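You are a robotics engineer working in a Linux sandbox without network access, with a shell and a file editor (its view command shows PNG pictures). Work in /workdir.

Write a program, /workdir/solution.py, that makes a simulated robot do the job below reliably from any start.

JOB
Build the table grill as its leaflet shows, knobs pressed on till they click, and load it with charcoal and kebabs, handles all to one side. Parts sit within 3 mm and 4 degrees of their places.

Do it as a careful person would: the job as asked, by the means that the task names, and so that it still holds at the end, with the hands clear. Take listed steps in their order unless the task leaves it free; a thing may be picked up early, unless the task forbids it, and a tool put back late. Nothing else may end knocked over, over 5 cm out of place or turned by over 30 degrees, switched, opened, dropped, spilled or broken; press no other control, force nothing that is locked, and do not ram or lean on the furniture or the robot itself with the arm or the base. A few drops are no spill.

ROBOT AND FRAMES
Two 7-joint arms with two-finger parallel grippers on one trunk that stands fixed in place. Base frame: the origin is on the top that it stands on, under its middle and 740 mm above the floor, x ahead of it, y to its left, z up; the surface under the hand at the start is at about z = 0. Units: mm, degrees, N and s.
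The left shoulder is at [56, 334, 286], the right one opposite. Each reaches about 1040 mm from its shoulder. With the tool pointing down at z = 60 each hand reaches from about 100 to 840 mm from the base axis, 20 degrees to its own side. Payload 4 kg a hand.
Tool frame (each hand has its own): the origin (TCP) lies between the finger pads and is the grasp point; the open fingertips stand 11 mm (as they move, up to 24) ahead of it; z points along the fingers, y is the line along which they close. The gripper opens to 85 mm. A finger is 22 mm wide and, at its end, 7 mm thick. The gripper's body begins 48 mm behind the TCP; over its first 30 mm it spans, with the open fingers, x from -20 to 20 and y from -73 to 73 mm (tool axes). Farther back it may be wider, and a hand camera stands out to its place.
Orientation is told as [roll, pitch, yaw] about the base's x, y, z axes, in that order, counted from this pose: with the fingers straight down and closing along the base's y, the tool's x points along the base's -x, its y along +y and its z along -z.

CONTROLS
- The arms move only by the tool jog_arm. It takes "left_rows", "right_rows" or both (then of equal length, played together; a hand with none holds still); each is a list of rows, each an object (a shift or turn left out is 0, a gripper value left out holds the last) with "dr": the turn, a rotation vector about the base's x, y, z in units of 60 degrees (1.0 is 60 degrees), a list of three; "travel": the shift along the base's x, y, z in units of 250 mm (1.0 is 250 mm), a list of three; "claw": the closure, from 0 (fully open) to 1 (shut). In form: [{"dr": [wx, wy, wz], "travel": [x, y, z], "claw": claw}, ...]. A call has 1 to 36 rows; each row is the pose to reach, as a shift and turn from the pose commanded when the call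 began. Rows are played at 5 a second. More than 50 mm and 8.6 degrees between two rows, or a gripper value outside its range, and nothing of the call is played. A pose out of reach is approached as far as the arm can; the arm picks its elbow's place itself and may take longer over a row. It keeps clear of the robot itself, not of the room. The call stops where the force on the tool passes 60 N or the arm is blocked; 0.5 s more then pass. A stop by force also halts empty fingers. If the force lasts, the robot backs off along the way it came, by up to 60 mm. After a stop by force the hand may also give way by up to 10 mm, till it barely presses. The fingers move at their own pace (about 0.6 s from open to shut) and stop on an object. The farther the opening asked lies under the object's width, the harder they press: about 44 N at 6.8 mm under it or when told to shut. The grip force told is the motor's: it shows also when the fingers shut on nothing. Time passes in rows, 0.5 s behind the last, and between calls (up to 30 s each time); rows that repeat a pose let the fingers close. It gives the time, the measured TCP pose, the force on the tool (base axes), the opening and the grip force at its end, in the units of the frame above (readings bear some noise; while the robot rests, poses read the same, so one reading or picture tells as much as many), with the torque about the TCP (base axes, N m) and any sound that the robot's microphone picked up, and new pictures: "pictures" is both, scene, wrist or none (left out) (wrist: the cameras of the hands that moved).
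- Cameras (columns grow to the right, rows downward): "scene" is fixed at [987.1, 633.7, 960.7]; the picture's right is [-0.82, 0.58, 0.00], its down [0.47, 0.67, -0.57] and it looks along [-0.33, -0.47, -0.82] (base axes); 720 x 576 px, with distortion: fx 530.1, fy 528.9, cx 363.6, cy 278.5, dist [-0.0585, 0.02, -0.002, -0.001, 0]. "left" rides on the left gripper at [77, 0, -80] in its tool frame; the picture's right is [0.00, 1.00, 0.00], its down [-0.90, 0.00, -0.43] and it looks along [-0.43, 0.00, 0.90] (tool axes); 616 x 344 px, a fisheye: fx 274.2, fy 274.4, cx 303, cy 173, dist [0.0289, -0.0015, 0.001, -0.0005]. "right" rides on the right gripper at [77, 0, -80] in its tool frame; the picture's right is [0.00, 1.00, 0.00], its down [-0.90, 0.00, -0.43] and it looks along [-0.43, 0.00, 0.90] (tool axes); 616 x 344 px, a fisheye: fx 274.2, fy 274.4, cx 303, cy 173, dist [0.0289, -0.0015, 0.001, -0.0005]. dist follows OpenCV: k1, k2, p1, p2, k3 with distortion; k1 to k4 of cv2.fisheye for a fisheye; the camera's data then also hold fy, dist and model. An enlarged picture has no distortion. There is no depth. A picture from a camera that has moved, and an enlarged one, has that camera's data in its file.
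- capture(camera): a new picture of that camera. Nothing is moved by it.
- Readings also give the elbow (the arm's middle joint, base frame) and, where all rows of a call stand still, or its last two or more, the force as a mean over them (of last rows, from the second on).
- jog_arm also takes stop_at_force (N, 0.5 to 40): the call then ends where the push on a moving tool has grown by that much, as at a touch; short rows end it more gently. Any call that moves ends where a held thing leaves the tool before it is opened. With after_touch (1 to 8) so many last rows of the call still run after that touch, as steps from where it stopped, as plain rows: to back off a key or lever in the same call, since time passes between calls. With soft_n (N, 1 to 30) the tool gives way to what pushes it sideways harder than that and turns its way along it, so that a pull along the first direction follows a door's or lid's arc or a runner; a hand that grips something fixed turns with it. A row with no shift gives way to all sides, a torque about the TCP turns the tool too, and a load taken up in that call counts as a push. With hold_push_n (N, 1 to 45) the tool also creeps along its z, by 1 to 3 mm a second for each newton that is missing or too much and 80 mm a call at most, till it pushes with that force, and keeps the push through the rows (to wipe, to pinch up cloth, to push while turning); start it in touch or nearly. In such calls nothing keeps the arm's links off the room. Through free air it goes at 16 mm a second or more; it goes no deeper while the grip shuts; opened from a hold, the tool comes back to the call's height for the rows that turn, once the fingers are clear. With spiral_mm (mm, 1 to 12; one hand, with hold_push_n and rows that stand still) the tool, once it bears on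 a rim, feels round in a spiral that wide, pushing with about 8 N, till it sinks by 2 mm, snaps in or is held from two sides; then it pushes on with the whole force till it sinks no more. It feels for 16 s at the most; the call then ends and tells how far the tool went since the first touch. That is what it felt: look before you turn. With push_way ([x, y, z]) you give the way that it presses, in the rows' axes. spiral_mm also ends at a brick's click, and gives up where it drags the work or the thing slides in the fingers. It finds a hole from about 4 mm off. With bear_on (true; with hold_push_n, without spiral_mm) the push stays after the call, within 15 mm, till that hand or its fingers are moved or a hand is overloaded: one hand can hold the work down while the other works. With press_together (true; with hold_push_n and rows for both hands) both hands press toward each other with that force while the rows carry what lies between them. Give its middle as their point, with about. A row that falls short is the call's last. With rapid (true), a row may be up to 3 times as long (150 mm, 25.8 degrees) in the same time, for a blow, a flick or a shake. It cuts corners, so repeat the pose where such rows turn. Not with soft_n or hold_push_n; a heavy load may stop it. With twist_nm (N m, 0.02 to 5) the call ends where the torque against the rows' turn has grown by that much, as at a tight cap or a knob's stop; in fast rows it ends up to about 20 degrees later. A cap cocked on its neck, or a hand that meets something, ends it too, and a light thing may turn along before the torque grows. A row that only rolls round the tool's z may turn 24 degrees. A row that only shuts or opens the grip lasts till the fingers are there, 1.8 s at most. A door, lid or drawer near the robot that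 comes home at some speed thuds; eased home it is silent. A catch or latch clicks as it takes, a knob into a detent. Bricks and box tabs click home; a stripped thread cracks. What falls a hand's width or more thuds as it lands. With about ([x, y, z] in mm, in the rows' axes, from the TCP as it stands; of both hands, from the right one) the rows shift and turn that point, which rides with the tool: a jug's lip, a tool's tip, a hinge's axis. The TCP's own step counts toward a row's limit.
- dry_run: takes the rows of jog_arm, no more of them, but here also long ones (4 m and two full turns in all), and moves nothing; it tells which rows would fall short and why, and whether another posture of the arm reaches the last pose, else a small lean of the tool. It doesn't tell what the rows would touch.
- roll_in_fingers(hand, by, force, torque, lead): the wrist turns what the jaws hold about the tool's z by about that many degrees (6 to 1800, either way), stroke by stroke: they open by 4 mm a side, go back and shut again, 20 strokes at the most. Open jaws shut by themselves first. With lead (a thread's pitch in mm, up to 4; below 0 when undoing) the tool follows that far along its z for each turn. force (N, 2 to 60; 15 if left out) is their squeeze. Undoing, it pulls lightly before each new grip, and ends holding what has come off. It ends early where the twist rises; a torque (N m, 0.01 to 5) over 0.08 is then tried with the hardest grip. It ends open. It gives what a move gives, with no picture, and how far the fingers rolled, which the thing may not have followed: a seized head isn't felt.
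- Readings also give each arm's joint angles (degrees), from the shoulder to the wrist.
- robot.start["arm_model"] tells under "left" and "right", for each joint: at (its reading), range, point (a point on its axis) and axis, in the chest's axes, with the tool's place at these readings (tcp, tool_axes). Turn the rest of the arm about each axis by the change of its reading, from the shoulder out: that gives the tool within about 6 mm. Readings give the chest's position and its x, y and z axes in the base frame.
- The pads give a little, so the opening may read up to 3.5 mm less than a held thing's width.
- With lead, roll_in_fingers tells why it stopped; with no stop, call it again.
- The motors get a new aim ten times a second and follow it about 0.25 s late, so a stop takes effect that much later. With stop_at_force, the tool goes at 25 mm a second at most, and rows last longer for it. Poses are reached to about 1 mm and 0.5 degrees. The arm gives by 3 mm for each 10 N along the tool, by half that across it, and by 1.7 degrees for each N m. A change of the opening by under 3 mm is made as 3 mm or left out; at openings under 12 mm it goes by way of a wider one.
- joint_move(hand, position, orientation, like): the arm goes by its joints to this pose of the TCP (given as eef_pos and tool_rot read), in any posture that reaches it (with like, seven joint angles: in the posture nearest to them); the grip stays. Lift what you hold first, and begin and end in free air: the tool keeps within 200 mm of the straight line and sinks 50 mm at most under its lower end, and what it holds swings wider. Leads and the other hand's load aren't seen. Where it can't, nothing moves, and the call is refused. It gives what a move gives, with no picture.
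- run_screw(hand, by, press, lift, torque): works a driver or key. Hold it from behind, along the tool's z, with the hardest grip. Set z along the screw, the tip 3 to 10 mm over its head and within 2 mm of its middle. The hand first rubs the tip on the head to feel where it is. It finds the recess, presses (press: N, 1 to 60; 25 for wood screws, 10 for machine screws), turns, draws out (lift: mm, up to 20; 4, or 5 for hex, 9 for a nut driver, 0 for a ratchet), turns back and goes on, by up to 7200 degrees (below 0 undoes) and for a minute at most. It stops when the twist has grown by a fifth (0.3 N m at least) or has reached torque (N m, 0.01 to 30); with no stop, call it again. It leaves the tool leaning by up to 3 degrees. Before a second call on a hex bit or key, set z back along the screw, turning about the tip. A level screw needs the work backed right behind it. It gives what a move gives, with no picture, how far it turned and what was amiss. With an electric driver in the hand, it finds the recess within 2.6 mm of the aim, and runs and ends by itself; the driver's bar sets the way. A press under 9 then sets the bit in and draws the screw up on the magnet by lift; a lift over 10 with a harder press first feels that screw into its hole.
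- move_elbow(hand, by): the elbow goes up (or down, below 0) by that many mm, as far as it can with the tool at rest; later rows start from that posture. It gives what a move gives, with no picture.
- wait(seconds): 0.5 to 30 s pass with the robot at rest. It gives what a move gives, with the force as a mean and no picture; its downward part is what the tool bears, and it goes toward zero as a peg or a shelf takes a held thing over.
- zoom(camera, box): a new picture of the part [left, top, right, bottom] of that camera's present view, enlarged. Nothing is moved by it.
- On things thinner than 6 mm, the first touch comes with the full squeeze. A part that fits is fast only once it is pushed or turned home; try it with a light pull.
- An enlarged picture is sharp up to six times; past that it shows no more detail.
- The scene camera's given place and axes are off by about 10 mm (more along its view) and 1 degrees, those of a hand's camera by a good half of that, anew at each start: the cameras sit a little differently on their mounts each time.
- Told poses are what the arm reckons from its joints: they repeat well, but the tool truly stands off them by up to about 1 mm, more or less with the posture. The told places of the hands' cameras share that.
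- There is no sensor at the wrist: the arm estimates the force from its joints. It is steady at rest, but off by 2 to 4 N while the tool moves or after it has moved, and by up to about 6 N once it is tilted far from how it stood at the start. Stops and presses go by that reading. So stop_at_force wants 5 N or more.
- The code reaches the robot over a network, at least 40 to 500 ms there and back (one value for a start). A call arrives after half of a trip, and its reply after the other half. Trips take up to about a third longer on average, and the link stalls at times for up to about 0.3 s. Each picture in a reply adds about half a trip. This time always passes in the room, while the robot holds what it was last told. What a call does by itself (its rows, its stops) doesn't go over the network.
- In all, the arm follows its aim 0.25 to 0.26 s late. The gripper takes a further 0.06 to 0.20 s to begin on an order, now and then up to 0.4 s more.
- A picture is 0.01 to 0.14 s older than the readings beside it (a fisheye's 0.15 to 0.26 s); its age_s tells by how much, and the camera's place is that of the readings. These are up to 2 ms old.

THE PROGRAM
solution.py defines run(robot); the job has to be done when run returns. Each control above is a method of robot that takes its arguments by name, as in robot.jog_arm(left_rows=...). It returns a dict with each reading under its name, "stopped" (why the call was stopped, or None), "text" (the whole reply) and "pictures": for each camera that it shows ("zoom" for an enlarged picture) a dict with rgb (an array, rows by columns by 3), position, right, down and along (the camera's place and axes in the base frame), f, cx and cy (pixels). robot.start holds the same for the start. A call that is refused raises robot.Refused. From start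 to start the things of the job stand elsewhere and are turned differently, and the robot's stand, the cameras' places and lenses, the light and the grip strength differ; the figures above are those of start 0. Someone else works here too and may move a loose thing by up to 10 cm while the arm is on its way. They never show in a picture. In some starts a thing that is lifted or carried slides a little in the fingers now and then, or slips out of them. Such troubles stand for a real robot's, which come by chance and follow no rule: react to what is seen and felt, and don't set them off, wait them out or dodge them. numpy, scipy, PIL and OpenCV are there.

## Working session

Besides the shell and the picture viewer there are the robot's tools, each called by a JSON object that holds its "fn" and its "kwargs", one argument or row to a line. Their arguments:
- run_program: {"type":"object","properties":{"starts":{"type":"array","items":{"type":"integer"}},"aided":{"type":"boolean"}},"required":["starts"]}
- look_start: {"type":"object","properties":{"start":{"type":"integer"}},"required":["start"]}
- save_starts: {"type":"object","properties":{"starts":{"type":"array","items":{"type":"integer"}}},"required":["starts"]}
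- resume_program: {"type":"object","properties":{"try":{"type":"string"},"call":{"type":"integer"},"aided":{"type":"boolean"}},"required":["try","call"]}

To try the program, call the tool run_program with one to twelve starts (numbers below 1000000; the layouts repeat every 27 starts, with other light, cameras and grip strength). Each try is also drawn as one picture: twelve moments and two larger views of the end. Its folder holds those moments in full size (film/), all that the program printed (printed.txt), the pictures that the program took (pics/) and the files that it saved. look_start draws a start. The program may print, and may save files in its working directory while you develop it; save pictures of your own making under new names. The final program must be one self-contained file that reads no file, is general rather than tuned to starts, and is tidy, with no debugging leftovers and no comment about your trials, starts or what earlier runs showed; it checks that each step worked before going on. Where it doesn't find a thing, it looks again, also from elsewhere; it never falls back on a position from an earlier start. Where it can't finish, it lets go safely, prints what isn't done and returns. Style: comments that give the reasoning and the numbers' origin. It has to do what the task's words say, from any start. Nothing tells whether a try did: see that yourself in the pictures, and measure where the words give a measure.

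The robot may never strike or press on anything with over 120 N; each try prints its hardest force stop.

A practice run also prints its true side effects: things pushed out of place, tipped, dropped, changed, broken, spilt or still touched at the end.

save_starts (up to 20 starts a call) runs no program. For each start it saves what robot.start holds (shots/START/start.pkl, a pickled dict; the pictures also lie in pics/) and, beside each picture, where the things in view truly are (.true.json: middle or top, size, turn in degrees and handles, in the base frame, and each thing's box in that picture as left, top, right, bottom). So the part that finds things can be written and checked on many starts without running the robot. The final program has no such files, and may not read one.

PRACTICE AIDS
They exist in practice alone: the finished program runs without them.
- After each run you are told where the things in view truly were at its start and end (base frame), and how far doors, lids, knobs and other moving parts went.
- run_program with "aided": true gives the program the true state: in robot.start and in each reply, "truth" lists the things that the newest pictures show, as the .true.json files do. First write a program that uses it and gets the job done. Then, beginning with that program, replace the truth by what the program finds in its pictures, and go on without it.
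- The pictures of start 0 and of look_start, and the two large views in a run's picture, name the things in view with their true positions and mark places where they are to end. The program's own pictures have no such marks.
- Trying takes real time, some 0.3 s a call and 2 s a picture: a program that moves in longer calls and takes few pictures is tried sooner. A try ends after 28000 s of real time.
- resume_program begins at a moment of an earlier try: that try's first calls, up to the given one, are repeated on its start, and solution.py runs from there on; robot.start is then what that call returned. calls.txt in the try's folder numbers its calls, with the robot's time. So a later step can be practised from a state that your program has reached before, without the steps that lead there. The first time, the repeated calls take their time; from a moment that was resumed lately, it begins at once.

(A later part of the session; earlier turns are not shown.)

```bash
cd /workdir && cat > lg.sh <<'E'
#!/bin/bash
# lg.sh RUN FROM TO : compact log
awk -v a=$2 -v b=$3 '$1>=a && $1<=b' runs/$1/dev.log | grep -v "picked;\|play . {}\|find [lskbgp]" | sed 's/stop=stopped in row/STOP/; s/ (.* hand): the force on the tool changed by as mu.*  err/ err/; s/  */ /g' | cut -c1-${4:-190}
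E
chmod +x lg.sh; grep -n "PICK kebab" runs/016_start0/dev.log | head -1; ./lg.sh 016_start0 290 345; echo; ./lg.sh 016_start3 298 360
```

```text
231:307 PICK kebab left [680.3 337.4 4.0 | -3.9 0.0] lean 6 w 14 cpu 107
290 ~ charcoal briquette [698.0 148.0 74.0 -90.0 0.0]
291 ~ charcoal briquette [698.0 148.0 14.0 -90.0 0.0]
291 play l [9.0] err [0.3 -0.4 0.7] F [-1.7 0.0 1.8] M [1.5 -3.3 3.7] gap 53.8
293 PICK briquette left [698.0 148.5 0.0 | 0.0 0.0] lean 0 w 54 cpu 103
295 locate 0.4 [-0.1 0.1 -0.4] 0.76/86 across 1.00
296 play l [9.0] err [-0.6 0.1 0.4] F [-0.5 1.3 0.2] M [-1.3 -1.8 -0.2] gap 72.9
297 locate 0.9 [-0.3 0.8 0.0] 0.99/102 across 1.00
298 to [84.0 0.0 42.5 | 90.0 0.0]
299 ~ charcoal briquette [518.0 184.0 154.0 94.0 1.0]
301 measure in hand [-1.0 0.2 0.5 0.2 0.4 0.1] F [-0.6 1.8 1.8] frame [-0.7 0.2 -0.2 -0.0] 0.95/102 0.92/184 1.00/32 1.00/32 1.00/36 0.92/65 0.88/345 0.99/98 0.98/52 1.00/33 0.97/34 
302 ~ charcoal briquette [517.0 183.0 149.0 94.0 0.0]
303 ~ charcoal briquette [518.0 183.0 56.0 94.0 0.0]
303 play l [9.0] err [0.2 -0.9 0.9] F [-1.6 2.1 1.7] M [-2.0 -2.0 1.8] gap 53.8
307 measure SEATED [-0.0 0.6 0.0 0.5 0.0 0.1] TRUE [-0.8 0.2 -0.8] (meas [-0.5 -0.0 0.0]) tilt 0 frame [-0.4 0.3 0.4 0.0] 0.90/86 0.95/187 1.00/24 0.96/25 1.00/36 0.95/57 0.90/344 0.98/98 0.
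307 PICK kebab left [680.3 337.4 4.0 | -3.9 0.0] lean 6 w 14 cpu 107
309 locate 2.1 [-2.1 0.4 -0.1] 0.99/141 across 1.00
310 play l [9.0] err [0.8 -0.2 -0.2] F [-0.3 2.3 -0.1] M [-3.3 0.4 0.4] gap 31.6
311 locate 0.4 [-0.1 0.4 0.0] 0.96/83 across 0.89
312 to [-75.0 0.0 84.8 | -90.0 0.0]
313 ~ seekh kebab [549.0 25.0 152.0 94.0 1.0]
315 measure in hand [0.8 -0.4 -2.1 0.6 0.9 0.3] F [-0.8 1.7 -0.1] frame [2.2 -0.1 -0.4 0.0] 0.84/56 0.97/96 1.00/24 0.88/111 0.86/291 0.98/92 1.00/93 1.00/33 1.00/13 
316 ~ seekh kebab [548.0 27.0 146.0 94.0 1.0]
317 ~ seekh kebab [549.0 27.0 99.0 94.0 1.0]
317 play l [9.0] err [0.8 0.2 4.1] F [-0.9 3.5 6.7] M [-1.7 0.2 -0.3] gap 12.1
320 measure in hand [1.1 -0.0 -0.9 0.1 0.2 -0.5] F [-1.6 1.4 -1.7] frame [-0.6 -0.9 0.4 -0.0] 0.88/58 0.97/96 1.00/24 0.93/111 0.86/295 0.99/90 1.00/92 1.00/33 1.00/13 
322 play l [9.0] STOP 3 err [1.1 -0.2 4.6] F [-1.8 0.3 1.6] M [-0.2 -3.5 -0.2] gap 12.1
325 measure in hand [-0.6 -0.0 0.1 0.3 0.3 -0.5] F [-1.2 1.8 -0.9] frame [-0.3 0.1 0.1 0.0] 0.88/57 0.97/96 1.00/24 0.95/111 0.87/291 0.99/90 1.00/92 1.00/33 1.00/13 
327 play l [9.0] err [0.7 -0.5 4.5] F [-0.5 1.0 5.6] M [-1.3 1.0 1.8] gap 12.1
330 measure in hand [0.2 -0.2 -0.3 0.4 0.0 -0.1] F [-1.6 1.5 -0.4] frame [0.2 -0.4 0.0 -0.0] 0.86/59 0.97/96 1.00/24 0.95/111 0.87/292 0.99/90 1.00/92 1.00/33 1.00/13 
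332 play l [9.0] err [1.2 -0.0 4.3] F [-0.4 1.9 5.8] M [-0.8 1.3 0.0] gap 12.1
335 measure in hand [0.7 -0.0 0.1 0.0 -0.3 0.0] F [-1.4 -1.0 -0.4] frame [0.0 0.0 -0.2 0.0] 0.83/58 0.97/96 1.00/25 0.90/111 0.86/294 0.99/91 1.00/92 1.00/33 1.00/14 
337 play l [9.0] err [1.3 0.0 4.5] F [-2.4 1.7 7.8] M [-2.3 -0.3 -0.2] gap 12.1
340 measure in hand [-1.0 -0.1 -0.2 0.2 0.0 -0.0] F [-1.7 0.7 -1.5] frame [0.3 0.4 0.1 -0.0] 0.86/59 0.97/96 1.00/24 0.94/109 0.87/293 0.98/91 1.00/92 1.00/33 0.92/13 
342 play l [9.0] err [0.4 0.4 4.5] F [-1.3 2.7 6.4] M [-0.3 -0.4 -0.5] gap 12.1
342 TROUBLE in seat a kebab doesn't go into its place 0.86/59 0.97/96 1.00/24 0.94/109 0.87/293 0.98/91 1.00/92 1.00/33 0.92/13 0.88
342 aside [678.1 338.3 4.0 | -3.9 0.0]
343 ~ seekh kebab [697.0 338.0 75.0 85.0 3.0]
344 play l [9.0] err [0.4 -0.4 3.2] F [-2.3 0.7 4.8] M [-0.7 -0.7 0.4] gap 12.1

298 locate 0.7 [0.3 0.3 0.1] 0.99/71 across 0.96
299 to [75.0 0.0 84.8 | -90.0 0.0]
300 ~ seekh kebab [517.0 183.0 150.0 89.0 0.0]
302 measure in hand [0.7 -0.1 0.3 0.2 0.5 -0.2] F [0.3 -1.2 1.3] frame [-0.1 -0.2 0.2 -0.0] 0.84/50 1.00/64 0.94/159 0.87/299 1.00/77 1.00/29 1.00/35 
303 ~ seekh kebab [517.0 183.0 146.0 89.0 0.0]
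304 ~ seekh kebab [518.0 182.0 99.0 89.0 1.0]
304 play l [9.0] err [1.0 -0.1 3.0] F [-0.1 -0.3 6.0] M [0.9 2.3 0.4] gap 11.5
308 measure SEATED [1.1 -0.9 1.8 0.3 -0.3 0.8] TRUE [-149.4 40.2 1.2] (meas [-0.7 -1.0 1.9]) tilt 0 frame [0.2 0.2 -0.4 0.0] 0.72/123 1.00/69 1.00/15 0.99/167 0.88/288 0.99/91 0.97/39 1.00/3
308 PICK kebab left [662.0 425.9 4.0 | 9.0 0.0] lean 6 w 14 cpu 89
310 locate 1.3 [-1.2 0.3 -0.1] 0.99/139 across 0.96
311 play l [9.0] err [-0.4 -0.5 -0.6] F [-0.2 -0.4 1.6] M [-0.8 1.1 0.3] gap 31.5
312 locate 0.4 [-0.2 0.2 -0.1] 0.99/83 across 1.00
313 to [-75.0 0.0 84.8 | -90.0 0.0]
314 ~ seekh kebab [515.0 33.0 150.0 89.0 0.0]
316 measure in hand [-1.3 -0.2 0.9 0.3 0.5 -1.0] F [1.0 -0.8 0.0] frame [-0.2 0.3 0.3 0.0] 0.88/57 0.97/87 1.00/22 0.97/162 0.87/329 0.98/91 1.00/84 1.00/34 0.88/8 
317 ~ seekh kebab [514.0 33.0 146.0 88.0 1.0]
318 ~ seekh kebab [515.0 33.0 99.0 88.0 1.0]
318 play l [9.0] err [-0.1 -0.3 3.2] F [-0.2 0.9 5.6] M [-1.2 3.1 -0.4] gap 11.5
322 measure SEATED [0.3 -0.4 2.0 -0.5 -0.4 -0.2] TRUE [149.7 39.8 1.2] (meas [-0.4 -0.2 2.2]) tilt 0 frame [0.3 -0.4 -0.5 0.0] 0.75/150 0.97/86 0.00/0 0.97/38 0.98/171 0.87/313 0.99/90 1.00/
322 PICK kebab left [653.2 481.1 4.0 | 9.1 0.0] lean 12 w 14 cpu 90
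324 locate 1.2 [-0.8 -0.3 -0.3] 0.98/123 across 0.96
325 play l [9.0] err [-0.0 -0.9 -0.5] F [-0.2 -0.2 0.9] M [-0.7 0.5 0.6] gap 31.5
326 locate 0.7 [-0.4 0.4 0.0] 1.00/78 across 1.00
327 to [-25.0 0.0 84.8 | -90.0 0.0]
328 ~ seekh kebab [515.0 83.0 150.0 89.0 0.0]
330 measure in hand [-0.1 -0.3 -0.2 0.3 0.8 -0.1] F [0.5 1.1 0.8] frame [-0.2 0.1 0.4 -0.0] 0.75/56 0.97/66 1.00/16 0.94/162 0.84/273 0.99/75 1.00/72 1.00/35 1.00/22 
331 ~ seekh kebab [516.0 83.0 145.0 89.0 1.0]
332 ~ seekh kebab [516.0 83.0 99.0 89.0 1.0]
332 play l [9.0] err [0.3 0.3 4.0] F [-2.5 1.7 8.5] M [-0.9 -0.2 -0.2] gap 12.0
335 measure in hand [0.5 -0.2 0.1 0.8 0.2 -0.9] F [0.3 -0.8 0.2] frame [0.0 -0.4 0.1 0.0] 0.82/55 0.99/67 1.00/18 0.99/162 0.84/272 0.99/78 0.99/72 1.00/35 1.00/23 
337 play l [9.0] err [0.6 -0.4 3.6] F [0.2 -0.8 6.0] M [0.3 3.2 -0.3] gap 12.0
341 measure SEATED [0.6 -0.1 2.2 -0.4 -0.0 -0.3] TRUE [49.6 39.9 1.2] (meas [-0.1 -0.6 2.2]) tilt 0 frame [-0.1 0.3 -0.6 0.0] 0.81/129 0.97/75 0.98/41 0.99/171 0.85/274 1.00/88 1.00/75 1.00/
341 PICK kebab left [679.4 315.6 4.0 | 9.0 0.0] lean 12 w 14 cpu 92
343 locate 1.1 [-0.9 0.0 -0.2] 0.99/125 across 0.96
344 play l [9.0] err [-0.3 0.6 -0.3] F [1.2 0.7 1.2] M [-1.2 0.4 -1.0] gap 31.9
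345 locate 0.9 [-0.2 -0.6 0.2] 0.96/78 across 0.92
346 to [25.0 0.0 84.8 | -90.0 0.0]
347 ~ seekh kebab [517.0 133.0 149.0 89.0 0.0]
349 measure in hand [-0.9 0.1 1.8 -0.6 -0.3 0.7] F [-0.1 0.3 1.0] frame [-0.1 -0.1 0.5 -0.0] 0.85/60 1.00/63 1.00/19 0.94/162 0.87/258 0.99/74 0.98/48 1.00/35 1.00/12 
350 ~ seekh kebab [517.0 132.0 146.0 90.0 1.0]
351 ~ seekh kebab [517.0 133.0 98.0 90.0 0.0]
351 play l [9.0] err [0.1 0.3 2.1] F [-1.1 1.2 5.3] M [-1.0 -0.5 -1.0] gap 12.0
355 measure SEATED [1.1 -0.8 2.0 -0.0 -0.2 1.4] TRUE [-50.4 40.1 1.2] (meas [-0.3 -1.1 2.1]) tilt 0 frame [0.3 -0.1 -0.2 0.0] 0.79/129 1.00/70 1.00/40 0.99/173 0.86/263 0.95/88 1.00/52 1.00/
```

```bash
cd /workdir && ls && wc -l src/*.py dev/*.py && cat src/j_job.py
```

```text
ba0.py
ba1.py
build.py
calib.pkl
dev
dev.py
devfit.py
dv.py
explib.py
lg.sh
mock.py
pics
press.py
resume.sh
runs
sheet.py
shots
solution.py
src
start0
t1.py
t10.py
t11.py
t12.py
t13.py
t14.py
t15.py
t16.py
t17.py
t18.py
t19.py
t2.py
t20.py
t21.py
t22.py
t23.py
t24.py
t25.py
t26.py
t27.py
t28.py
t3.py
t4.py
t5.py
t6.py
t7.py
t8.py
t9.py
tab.py
tr.py
tri.py
view
  193 src/a_geometry.py
  213 src/b_vision.py
  127 src/c_models.py
  227 src/d_hand.py
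   64 src/e_calibrate.py
  118 src/f_search.py
  155 src/g_bench.py
  140 src/h_survey.py
  147 src/i_plan.py
  224 src/j_job.py
   76 dev/log.py
   47 dev/trace.py
   87 dev/x1.py
   30 dev/x2.py
 1848 total


# ----------------------------------------------------------------------------
# The job.
# ----------------------------------------------------------------------------
TOUCH = 9.0  # N: well over the force reading's drift, and too little to harm anything


def sits_in(part, place):
    """The job allows 3 mm and 4 degrees; the rest is left for the measuring. A part's
    height is measured less well, and only tells whether it rests on something else."""
    shift = (part.pose - place)[:3, 3]
    return np.hypot(*shift[:2]) < 2.3 and abs(shift[2]) < 3 and apart(part.pose, place)[1] < 3.2


class Job:
    def __init__(self, robot):
        self.bench = Bench(robot)
        self.survey = Survey(self.bench)
        self.seats = dict(SEATS)

    def free_seats(self, kind):
        return [s for s in self.seats[kind] if not any(p.seat is s for p in self.bench.parts)]

    # --- measuring ---
    def close_pictures(self, hand, part, place):
        """The hand's picture of a part and the grill round its place, and the scene camera's."""
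        frame = self.bench.frame
        margin = 45 if part.kind == "briquette" else 25  # so that the nearest walls show
        x, y, z = part.corners(place).T
        near = box((x.min() - margin, x.max() + margin), (y.min() - margin, y.max() + margin), (z.min(), POST_TOP))
        return [self.bench.picture(hand, np.r_[part.corners(), apply(frame.pose, near)]),
                self.bench.picture(None, np.r_[part.corners(), frame.corners()])]

    def measure(self, pictures, part, shift, angle, pivot):
        """Fit a part and the frame together, in a hand's picture and the scene camera's.

        The part may be off by shift and angle about the pose pivot. Returns its pose,
        or None if it isn't there."""
        bench, frame = self.bench, self.bench.frame
        # Seen from above, the walls hide most of the frame, and their tops stand in for it.
        marks = [(frame, frame.shape)] + [(p, p.shape.above(60)) for p in bench.parts if p.seat is not None
                                          and "wall" in p.kind and part.kind in ("briquette", "kebab")]
        within = inverse(pivot) @ part.pose
        for spread in (1.0, 0.3):
            unknowns = Unknowns()
            frame_move = unknowns.add(np.array([2, 2, 0.6]) * spread, np.array([0.1, 0.1, 0.5]) * spread)
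            part_move = unknowns.add(np.array(shift) * spread, np.array(angle) * spread)
            errors = [lambda x: np.eye(4), unknowns.add(1.5, 0)]
            sights = []
            for picture, error in zip(pictures, errors):
                sights.append(seen_by(picture, part.shape, lambda x: pivot @ part_move(x) @ within,
                                      bench.screens(part), error))
                sights += [seen_by(picture, shape, lambda x, T=inverse(frame.pose) @ mark.pose:
                                   frame.pose @ frame_move(x) @ T, bench.screens(mark), error) for mark, shape in marks]
            fit = Fit(sights, unknowns.sigma, 3000)
            of_part = sights[::len(marks) + 1]
            if fit.support_of([s for s in sights if s not in of_part]) < 0.5:
                raise Trouble("the frame isn't where it was")
            if fit.support_of(of_part) < 0.5:
                return None
            bench.move_frame(frame.pose @ frame_move(fit.x))
            pivot = pivot @ part_move(fit.x)
            part.pose = pivot @ within
        return part.pose

    # --- picking ---
    def locate(self, hand, part):
        """Fit a part that lies before the hand. Returns how far its corners were off."""
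        before, picture = part.corners(), self.bench.picture(hand, part.corners())
        spin = 0 if part.kind == "knob" else np.degrees(4 / LOOKS[part.kind].half[0])
        T, fit = fit_shape(part.shape, part.pose, [picture], self.bench.screens(part), (4, 4, 0.7), (0, 0, spin))
        if fit.count < 8:
            return 0.0  # hidden from here; the grip will tell
        if fit.support < 0.6 or fit.support_across() < 0.35:
            raise Trouble(f"a {part.kind} isn't where it was")
        part.pose = raised(T, part.pose[2, 3] - T[2, 3])
        return np.linalg.norm(part.corners() - before, axis=1).max()

    def pick(self, hand, grip, part):
        bench, opening = self.bench, self.bench.opening(grip, part)
        bench.go(hand, raised(part.pose @ grip.tool, HOVER), opening)
        # A part that is far off may have been caught on the move, and is looked at again.
        if not any(self.locate(hand, part) < 6 for _ in range(3)):
            raise Trouble(f"a {part.kind} doesn't lie still")
        at = part.pose @ grip.tool
        if not hand.play([raised(at, HOVER - 10), at, at], stop_at_force=TOUCH):
            raise Trouble(f"the fingers met something over a {part.kind}")
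        if self.locate(hand, part) > 5:
            raise Trouble(f"a {part.kind} has moved from between the fingers")
        hand.set_gap(0)
        if not hand.grips(grip.width):
            hand.set_gap(opening)
            raise Trouble(f"the fingers missed a {part.kind}")
        if part.kind not in LIES_AT and not bench.on_grill(part):
            bench.vacated.append(part.pose[:2, 3])
        part.home, part.grip = part.pose, grip
        hand.load, hand.hold = part, inverse(grip.tool)

    # --- placing ---
    def let_go(self, hand, grip, rise):
        hand.load = None
        hand.set_gap(grip.parting)
        if not hand.travel([raised(hand.pose, rise)]):
            raise Trouble("the hand didn't come free")

    def set_aside(self, hand, grip, place):
        part, at = hand.load, place @ inverse(hand.hold)
        self.bench.go(hand, raised(at, HOVER))
        hand.play([raised(at, -1)], stop_at_force=TOUCH)
        self.let_go(hand, grip, HOVER)
        part.pose = place

    def lower_onto_seat(self, hand, place, rise, aside):
        """Aim a held part at its place, or a little aside of it, and lower it. False if it stops short."""
        bench, part = self.bench, hand.load
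        bench.go(hand, raised(bench.frame.pose @ place @ inverse(hand.hold), rise))
        # The pads fix a part across them; along them it can slide and swivel.
        if self.measure(self.close_pictures(hand, part, place), part, (3, 0.4, 3), (1.0, 4, 0.7), hand.pose) is None:
            raise Trouble(f"a {part.kind} is no longer in the fingers as it was")
        hand.hold = inverse(hand.pose) @ part.pose
        at = bench.frame.pose @ pose(*aside) @ place @ inverse(hand.hold)
        hand.travel([raised(at, rise - 5)])
        hand.play([raised(at, -1)] * 2, stop_at_force=TOUCH)
        # The lowest thing to catch on is a rail, 3 mm high; a knob rests that high on its catch.
        return hand.pose[2, 3] - at[2, 3] < (6 if part.kind == "knob" else 2.8)

    def press_home(self, hand, knob):
        """Press a knob till it clicks, with the shut fingertips; in the grip it would slide."""
        hand.set_gap(0)
        tips = apply(hand.pose, np.vstack(pads(0)))
        lowest = tips[tips[:, 2] < tips[:, 2].min() + 1].mean(0)
        at = shifted(hand.pose, apply(knob.pose, (0, 0, knob.shape.corners[:, 2].max())) - lowest)
        hand.travel([raised(at, 8)])
        hand.play([raised(at, -6)], stop_at_force=TOUCH)
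        for push in (35, 45):  # a push fit takes up to 45 N
            if "snap" not in hand.heard:
                hand.play([hand.aim] * 8, hold_push_n=push, push_way=[0, 0, -1])
        clicked = "snap" in hand.heard
        hand.travel([raised(hand.pose, HOVER)])
        return clicked

    def check(self, pictures, part, seat, place):
        """Measure a part that was let go, and note whether it sits in its place."""
        part.seat, spin = None, 0 if part.kind == "knob" else 2
        if self.measure(pictures, part, (1.5, 1.5, 1), (1.5, 1, spin), part.pose) is None:
            raise Trouble(f"a {part.kind} isn't in its place")
        if sits_in(part, self.bench.frame.pose @ place):
            part.seat, part.place = seat, place

    def seat(self, hand, grip, seat, place):
        bench, part = self.bench, hand.load
        rise = clear_of_grill(part.kind, seat)
        if not any(self.lower_onto_seat(hand, place, rise, aside)
                   for aside in ((0, 0), (0, 0), (1, 1), (-1, -1), (1, -1), (-1, 1))):
            raise Trouble(f"a {part.kind} doesn't go into its place")
        self.let_go(hand, grip, 30 if part.kind == "knob" else HOVER)
        part.pose = bench.frame.pose @ place
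        if part.kind == "knob" and not self.press_home(hand, part):
            raise Trouble("a knob doesn't click")
        self.check(self.close_pictures(hand, part, place), part, seat, place)

    # --- the steps ---
    def choose_handle_side(self):
        """The handles may point to either side; take the one that the arms manage better."""
        planner, kebabs = Planner(self.bench, "kebab"), self.bench.all("kebab")
        self.seats["kebab"] = min(([seat @ pose(yaw=yaw) for seat in SEATS["kebab"]] for yaw in (0, 180)),
                                  key=lambda seats: sum(m.cost if m else 20 for m in planner.direct(kebabs, seats)))

    def next_move(self, kind):
        loose = [p for p in self.bench.all(kind) if p.seat is None]
        if not loose:
            raise Trouble(f"a {kind} isn't to be seen")
        if kind == "kebab" and len(self.free_seats(kind)) == len(NOTCHES):
            self.choose_handle_side()
        planner, seats = Planner(self.bench, kind), self.free_seats(kind)
        # A part that lies astray on the grill would be in the others' way.
        for part in filter(self.bench.on_grill, loose):
            loose = [part]
            seats = [min(self.free_seats(kind), key=lambda s: apart(self.bench.frame.pose @ s, part.pose)[0])]
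        # The hardest seat gets the first choice of parts.
        move = max(filter(None, planner.direct(loose, seats)), key=lambda m: m.cost, default=None)
        direct = move is not None
        move = move or planner.by_way_of_table(loose, seats[0])
        if move is None:
            raise Trouble(f"no hand can bring a {kind} to its place")
        part = move.pick.item
        part.pose = part.pose @ move.pick.turned
        self.pick(move.hand, move.grip, part)
        if direct:
            self.seat(move.hand, move.grip, move.place.item, move.place.item @ move.place.turned)
        else:
            self.set_aside(move.hand, move.grip, move.place.item @ move.place.turned)

    def empty_hands(self):
        for hand in self.bench.hands:
            part = hand.load
            if part and hand.grips(part.grip.width):
                self.set_aside(hand, part.grip, part.home)
            hand.load = None

    def steps_left(self):
        return [kind for kind in SEATS if self.free_seats(kind)]

    def work(self):
        troubles, lost = 0, False
        while self.steps_left() and troubles < 4:
            try:
                if not self.survey.done:
                    self.survey.first_look()
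                elif lost:
                    self.empty_hands()
                    self.survey.look_again()
                lost = False
                self.next_move(self.steps_left()[0])
            except (Trouble, self.bench.hands[0].robot.Refused) as trouble:
                print("Trouble:", trouble)
                troubles, lost = troubles + 1, True
        self.bench.park(*self.bench.hands)
        print("Not done:", self.steps_left())


def run(robot):
    Job(robot).work()
```

```bash
cd /workdir && cat src/i_plan.py src/g_bench.py
```

```text
# ----------------------------------------------------------------------------
# Planning: which hand takes which part, by which grip, to which seat.
# ----------------------------------------------------------------------------
# The leaflet's steps in their order, with each part's seat in the frame's axes.
# The grate stands in the pan, the briquettes lie across the grate, and a
# skewer lies in a notch of each long wall.
SEATS = {
    "pan": [pose(z=PLATE_TOP)],
    "grate": [pose(z=32)],
    "long wall": [pose(0, s * PIN_Y, PLATE_TOP) for s in (-1, 1)],
    "short wall": [pose(s * PIN_X, 0, PLATE_TOP, 90) for s in (-1, 1)],
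    "knob": [pose(a * PIN_X, b * PIN_Y, POST_TOP) for a in (-1, 1) for b in (-1, 1)],
    "briquette": [pose(u, 0, 42.5, 90) for u in (-84, -42, 0, 42, 84)],
    "kebab": [pose(u, 0, PLATE_TOP + WALL_HEIGHT - NOTCH_DEPTH - 11.2, 90) for u in NOTCHES],
}
HOVER = 60.0  # above a grip: the fingers are clear of the part, and the camera sees it


def turns(kind):
    """The turns about the vertical after which a part is the same."""
    return [pose(yaw=a) for a in range(0, 360, {"knob": 30, "kebab": 360}.get(kind, 180))]


def clear_of_grill(kind, seat):
    """How far above its seat a part is clear of the pins, or of the knobs on them."""
    return PIN_TOP + (20 if kind in ("briquette", "kebab") else 12) - seat[2, 3]


class Grip:
    """The tool's pose in a part's frame. The pads close on the spot (x, y), between the
    heights low and top, leaning about their closing line so that they still lie flat."""

    def __init__(self, spot, yaw, lean, low, top, width, opening, parting, doubt=0.0):
        self.width, self.opening, self.parting = width, opening, parting
        self.cost = doubt + (lean / 30) ** 2
        axes, a = pose(yaw=yaw) @ DOWN @ turn(y=lean), np.radians(abs(lean))
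        # The pads' corners are rounded by 4.9 mm; the lower one comes to the height low.
        height = low + (tips_ahead(width) - 4.9) * np.cos(a) + (PAD_HALF - 4.9) * np.sin(a) + 4.9
        middle = (low + top) / 2
        self.tool = shifted(axes, np.array([*spot, middle]) - (height - middle) / np.cos(a) * axes[:3, 2])

    def suits(self, shape):
        """Whether the open gripper and its camera stay off the part itself."""
        points = apply(self.tool, np.r_[gripper(self.opening).points, CAMERA_HOUSING.points])
        return shape.distance(points, 10).min() > 1


def grips(spot, yaws, *sizes, **doubt):
    return [Grip(spot, yaw, lean, *sizes, **doubt) for yaw in yaws for lean in range(-36, 37, 6)]


def rim_grips(half_width, *sizes):
    """A tray is held by the middle of its long rim, or off the middle if that is crowded."""
    return [grip for x in (0, -60, 60) for grip in grips((x, half_width), (0, 180), *sizes, doubt=abs(x) / 20)]


# Low, top, the part's width, the opening to take it and the opening to let it go.
GRIPS = {
    "pan": rim_grips(47.2, 6, 20, 1.6, 22, 14),
    "grate": rim_grips(46.5, 12, 26, 3, 22, 15),
    "long wall": grips((0, 0), (0,), 68, 90, 3, 22, 15),
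    "short wall": grips((0, 0), (0,), 68, 90, 3, 22, 15),
    "knob": grips((0, 0), (0,), 3, 18, 25, 42, 37),
    "briquette": grips((0, 0), (90,), 13, 28, 54, 72, 59),  # the walls leave room for 59 only
    "kebab": grips((100, 0), (0, 180), 3, 18, 14, 32, 22) + grips((110, 0), (0, 180), 3, 18, 14, 32, 22, doubt=1.0),
}
# Across, a briquette is held by two edges only, which serves to bring it nearer.
SPARE_GRIPS = {"briquette": [grip for x in (0, -13, 13)
                             for grip in grips((x, 0), (0,), 4, 24, 33, 50, 45, doubt=1 + abs(x) / 10)]}


class Option:
    """One end of a move: a part or a seat, the symmetric turn it is taken in, and its cost."""

    def __init__(self, cost, item, turned):
        self.cost, self.item, self.turned = cost, item, turned


class Move:
    def __init__(self, hand, grip, pick, place):
        self.hand, self.grip, self.pick, self.place = hand, grip, pick, place
        idle = apart(hand.pose, PARKED[hand.side])[0] < 20
        self.cost = grip.cost + pick.cost + place.cost + 0.4 * idle


def cheapest(options):
    return min((o for o in options if o and o.cost < np.inf), key=lambda o: o.cost, default=None)


class Planner:
    """Options are tabled by way of holding, that is by (hand, grip)."""

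    def __init__(self, bench, kind):
        self.bench, self.kind = bench, kind
        self.ways = list(itertools.product(bench.hands, GRIPS[kind]))

    @staticmethod
    def cost(room, T, gap, rise):
        """How hard a tool pose is, with a straight rise from it; infinite if it can't be had."""
        strain, clearance = max(room.hand.strain(T), room.hand.strain(raised(T, rise))), np.inf
        for z in (0, 15, 35, 60, 130):
            if strain > 1 or (clearance := min(clearance, room.clearance(raised(T, z), gap))) < 0.5:
                return np.inf
        # The hand's camera should see what is between the fingertips.
        blind = room.solids.hide(apply(T, [(0, 0, 10)]), (T @ MOUNT)[:3, 3])[0]
        return 2 * strain ** 2 + 4 / (clearance + 1) + 1.5 * blind

    def picks(self, ways, parts, *gone):
        rooms = {(hand, part): self.bench.room(hand, part, *gone) for hand in self.bench.hands for part in parts}
        return {(hand, grip): cheapest(
            Option(self.cost(rooms[hand, part], part.pose @ turned @ grip.tool, self.bench.opening(grip, part), HOVER),
                   part, turned)
            for part in parts for turned in turns(self.kind)) for hand, grip in ways if grip.suits(SHAPES[self.kind])}

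    def places(self, ways, base, seat, rise, *gone):
        rooms = {hand: self.bench.room(hand, *gone) for hand in self.bench.hands}
        return {(hand, grip): cheapest(
            Option(self.cost(rooms[hand], base @ seat @ turned @ grip.tool, grip.parting, rise), seat, turned)
            for turned in turns(self.kind)) for hand, grip in ways}

    def on_frame(self, ways, seat, parts):
        return self.places(ways, self.bench.frame.pose, seat, clear_of_grill(self.kind, seat), *parts)

    @staticmethod
    def join(picks, places):
        return cheapest(Move(*way, picks[way], place) for way, place in places.items() if place and picks.get(way))

    def direct(self, parts, seats):
        """For each seat the cheapest move of one of the parts there, or None."""
        picks = self.picks(self.ways, parts)
        return [self.join(picks, self.on_frame([w for w in picks if picks[w]], seat, parts)) for seat in seats]

    def by_way_of_table(self, parts, seat):
        """A move to a spot that another part has left, from which a part can go on to a seat."""
        picks = self.picks(self.ways + list(itertools.product(self.bench.hands, SPARE_GRIPS.get(self.kind, []))), parts)
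        onward, moves = self.on_frame(self.ways, seat, parts), []
        for spot, yaw in itertools.product(self.bench.vacated, range(0, 180, 30)):
            there = Part(self.kind, pose(*spot, 0, yaw))
            if self.bench.room(self.bench.hands[0]).solids.distance(apply(there.pose, there.shape.points)).min() > 8:
                first = self.join(picks, self.places([w for w in picks if picks[w]], np.eye(4), there.pose, HOVER))
                second = first and self.join(self.picks([w for w in onward if onward[w]], [there]), onward)
                if second:
                    first.cost += second.cost
                    moves.append(first)
        return cheapest(moves)


# ----------------------------------------------------------------------------
# What the robot knows of the table, and how it moves over it.
# ----------------------------------------------------------------------------
ROOM_WALL = Solids.of([box((-200, 1200), (-700, -425), (0, 1200))])  # along the table's right edge
PARKED = {"left": tool_at((390, 440, 350), 90), "right": tool_at((390, -270, 350), -90)}
LEVEL = np.array([1.0, 1.0, 0.0])


class Trouble(Exception):
    """Something isn't as expected, and the table has to be looked over again."""


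class Part:
    def __init__(self, kind, T):
        self.kind, self.shape, self.pose = kind, SHAPES[kind], T
        self.seat = None  # its place on the frame, once it sits there
        self.home, self.grip = None, None  # where and how it was last taken up

    def corners(self, T=None):
        return apply(self.pose if T is None else T, bounding_box(self.shape.corners))

    def overlaps(self, other):
        """Whether the middle of one lies in the other's box."""
        return any(Solids.of([a.corners()]).distance(b.corners().mean(0)[None])[0] < 8
                   for a, b in ((self, other), (other, self)))


class Room:
    """The obstacles for one hand."""

    def __init__(self, hand, parts, other_arm):
        self.hand = hand
        self.solids = sum((p.shape.bulk.at(p.pose) for p in parts), ROOM_WALL + other_arm)
        self.corners = np.vstack([apply(p.pose, p.shape.bulk_corners) for p in parts] + [np.zeros((1, 3))])

    def clearance(self, T, gap, load=None):
        """How far the gripper, its arm and a load (points in the tool's frame) stay from things."""
        body = gripper(round(gap))
        points = apply(T, np.r_[body.points, CAMERA_HOUSING.points])
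        if points[np.r_[body.points[:, 2], CAMERA_HOUSING.points[:, 2]] < -20, 2].min() < 10:
            return -1.0  # only the fingers may come down to the table
        if load is not None:
            points = np.r_[points, apply(T, load)]
        axes = np.vstack([np.linspace(a, b, 8) for a, b in self.hand.links(T)[1:]])
        return min(self.solids.distance(points, 25).min(),
                   body.distance(apply(inverse(T), self.corners), 25).min(),
                   self.solids.distance(axes, 80).min() - Hand.LINK_RADIUS)


class Bench:
    def __init__(self, robot):
        self.hands = [Hand(robot, "left"), Hand(robot, "right")]
        self.scene = Camera(robot, "scene")
        self.scene.lens.robot = self.robot_solids()
        self.parts = []
        self.holders = {}  # the rack and the tray, which matter only as obstacles
        self.vacated = []  # spots of bare table

    def robot_solids(self):
        return self.hands[0].solids() + self.hands[1].solids()

    def all(self, kind):
        return [p for p in self.parts if p.kind == kind]

    @property
    def frame(self):
        return self.all("frame")[0]

    def on_grill(self, part):
        middle = apply(inverse(self.frame.pose), part.corners().mean(0))
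        return abs(middle[0]) < PIN_X + 10 and abs(middle[1]) < PIN_Y + 10

    def opening(self, grip, part):
        """How wide to open for a part; on the grill there is little room."""
        return grip.parting if self.on_grill(part) else grip.opening

    def move_frame(self, T):
        """What sits on the frame goes with it."""
        change = T @ inverse(self.frame.pose)
        for part in self.parts:
            if part.kind == "frame" or part.seat is not None:
                part.pose = change @ part.pose

    def screens(self, *but):
        return sum((p.shape.at(p.pose) for p in self.parts if p not in but), Solids())

    def other(self, hand):
        return self.hands[hand is self.hands[0]]

    def room(self, hand, *but):
        other = self.other(hand)
        parts = [p for p in self.parts if p not in but and p is not hand.load]
        # The elbows' places are known only roughly, so the other arm gets a wide berth.
        return Room(hand, parts + list(self.holders.values()), other.solids(PARKED[other.side]).grown(20))

    def picture(self, hand=None, points=None):
        """A picture by a hand's camera or the scene's, enlarged on the points if there are any."""
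        if hand:
            picture = hand.camera.take(hand.pose @ MOUNT, points)
            hand.refine(picture)
        else:
            picture = self.scene.take(self.scene.lens.told, points)
        picture.robot = self.robot_solids()
        return picture

    def route(self, hand, end, gap):
        """Straight up, across at the lowest height that clears everything, and straight down."""
        room, start = self.room(hand), hand.aim
        load = apply(hand.hold, hand.load.shape.points[::3]) if hand.load else None
        best = None
        for height in max(start[2, 3], end[2, 3]) + np.arange(0, 320, 20):
            up, down = (hand.drawn_in(raised(T, height - T[2, 3])) for T in (start, end))
            across = [up, *hand.sweep(up, down)]
            clearance = min(room.clearance(T, max(gap, hand.gap), load) for T in across)
            if best is None or clearance > best[0] + 1:
                rise = [hand.drawn_in(T) for T in straight(start, raised(start, height - start[2, 3]))]
                sink = [hand.drawn_in(T) for T in straight(raised(end, height - end[2, 3]), end)]
                # The arm follows late and so cuts corners, unless their poses are repeated.
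                best = clearance, rise, [*across, down, *sink[:-1], end]
            if clearance > 18:
                break
        return best[1:]

    def go(self, hand, end, gap=None):
        """Take a hand to a pose through free air, after parking the other one."""
        self.park(self.other(hand))
        self.drive(hand, end, gap)

    def park(self, *hands):
        for hand in hands:
            if apart(hand.pose, PARKED[hand.side])[0] > 20:
                self.drive(hand, PARKED[hand.side], None)

    def drive(self, hand, end, gap):
        def travel(poses):
            if not hand.travel(poses, gap):
                raise Trouble(f"the {hand.side} arm was stopped: {hand.stopped}")

        rise, onward = self.route(hand, end, hand.gap if gap is None else gap)
        if hand.elbow_fault(hand.angles, rise + onward) > 25:
            travel(rise)
            hand.swing_elbow(onward)
            rise = []
        travel(rise + onward)

    def view(self, hand, target, roll, distance):
        """Point a hand at a target from a distance, leaning it as far as its reach needs."""
        outward = unit((target - hand.shoulder) * LEVEL)
        for lean in range(0, 46, 5):
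            T = tool_at(target, hand.bearing(target) + roll, np.cross(outward, UP) * lean) @ pose(z=-distance)
            if hand.span(T) < hand.SPAN - 20 and hand.posture(T)[1] < hand.BEND - 5:
                break
        self.go(hand, hand.drawn_in(T), None if hand.load else FULL_GAP)
```

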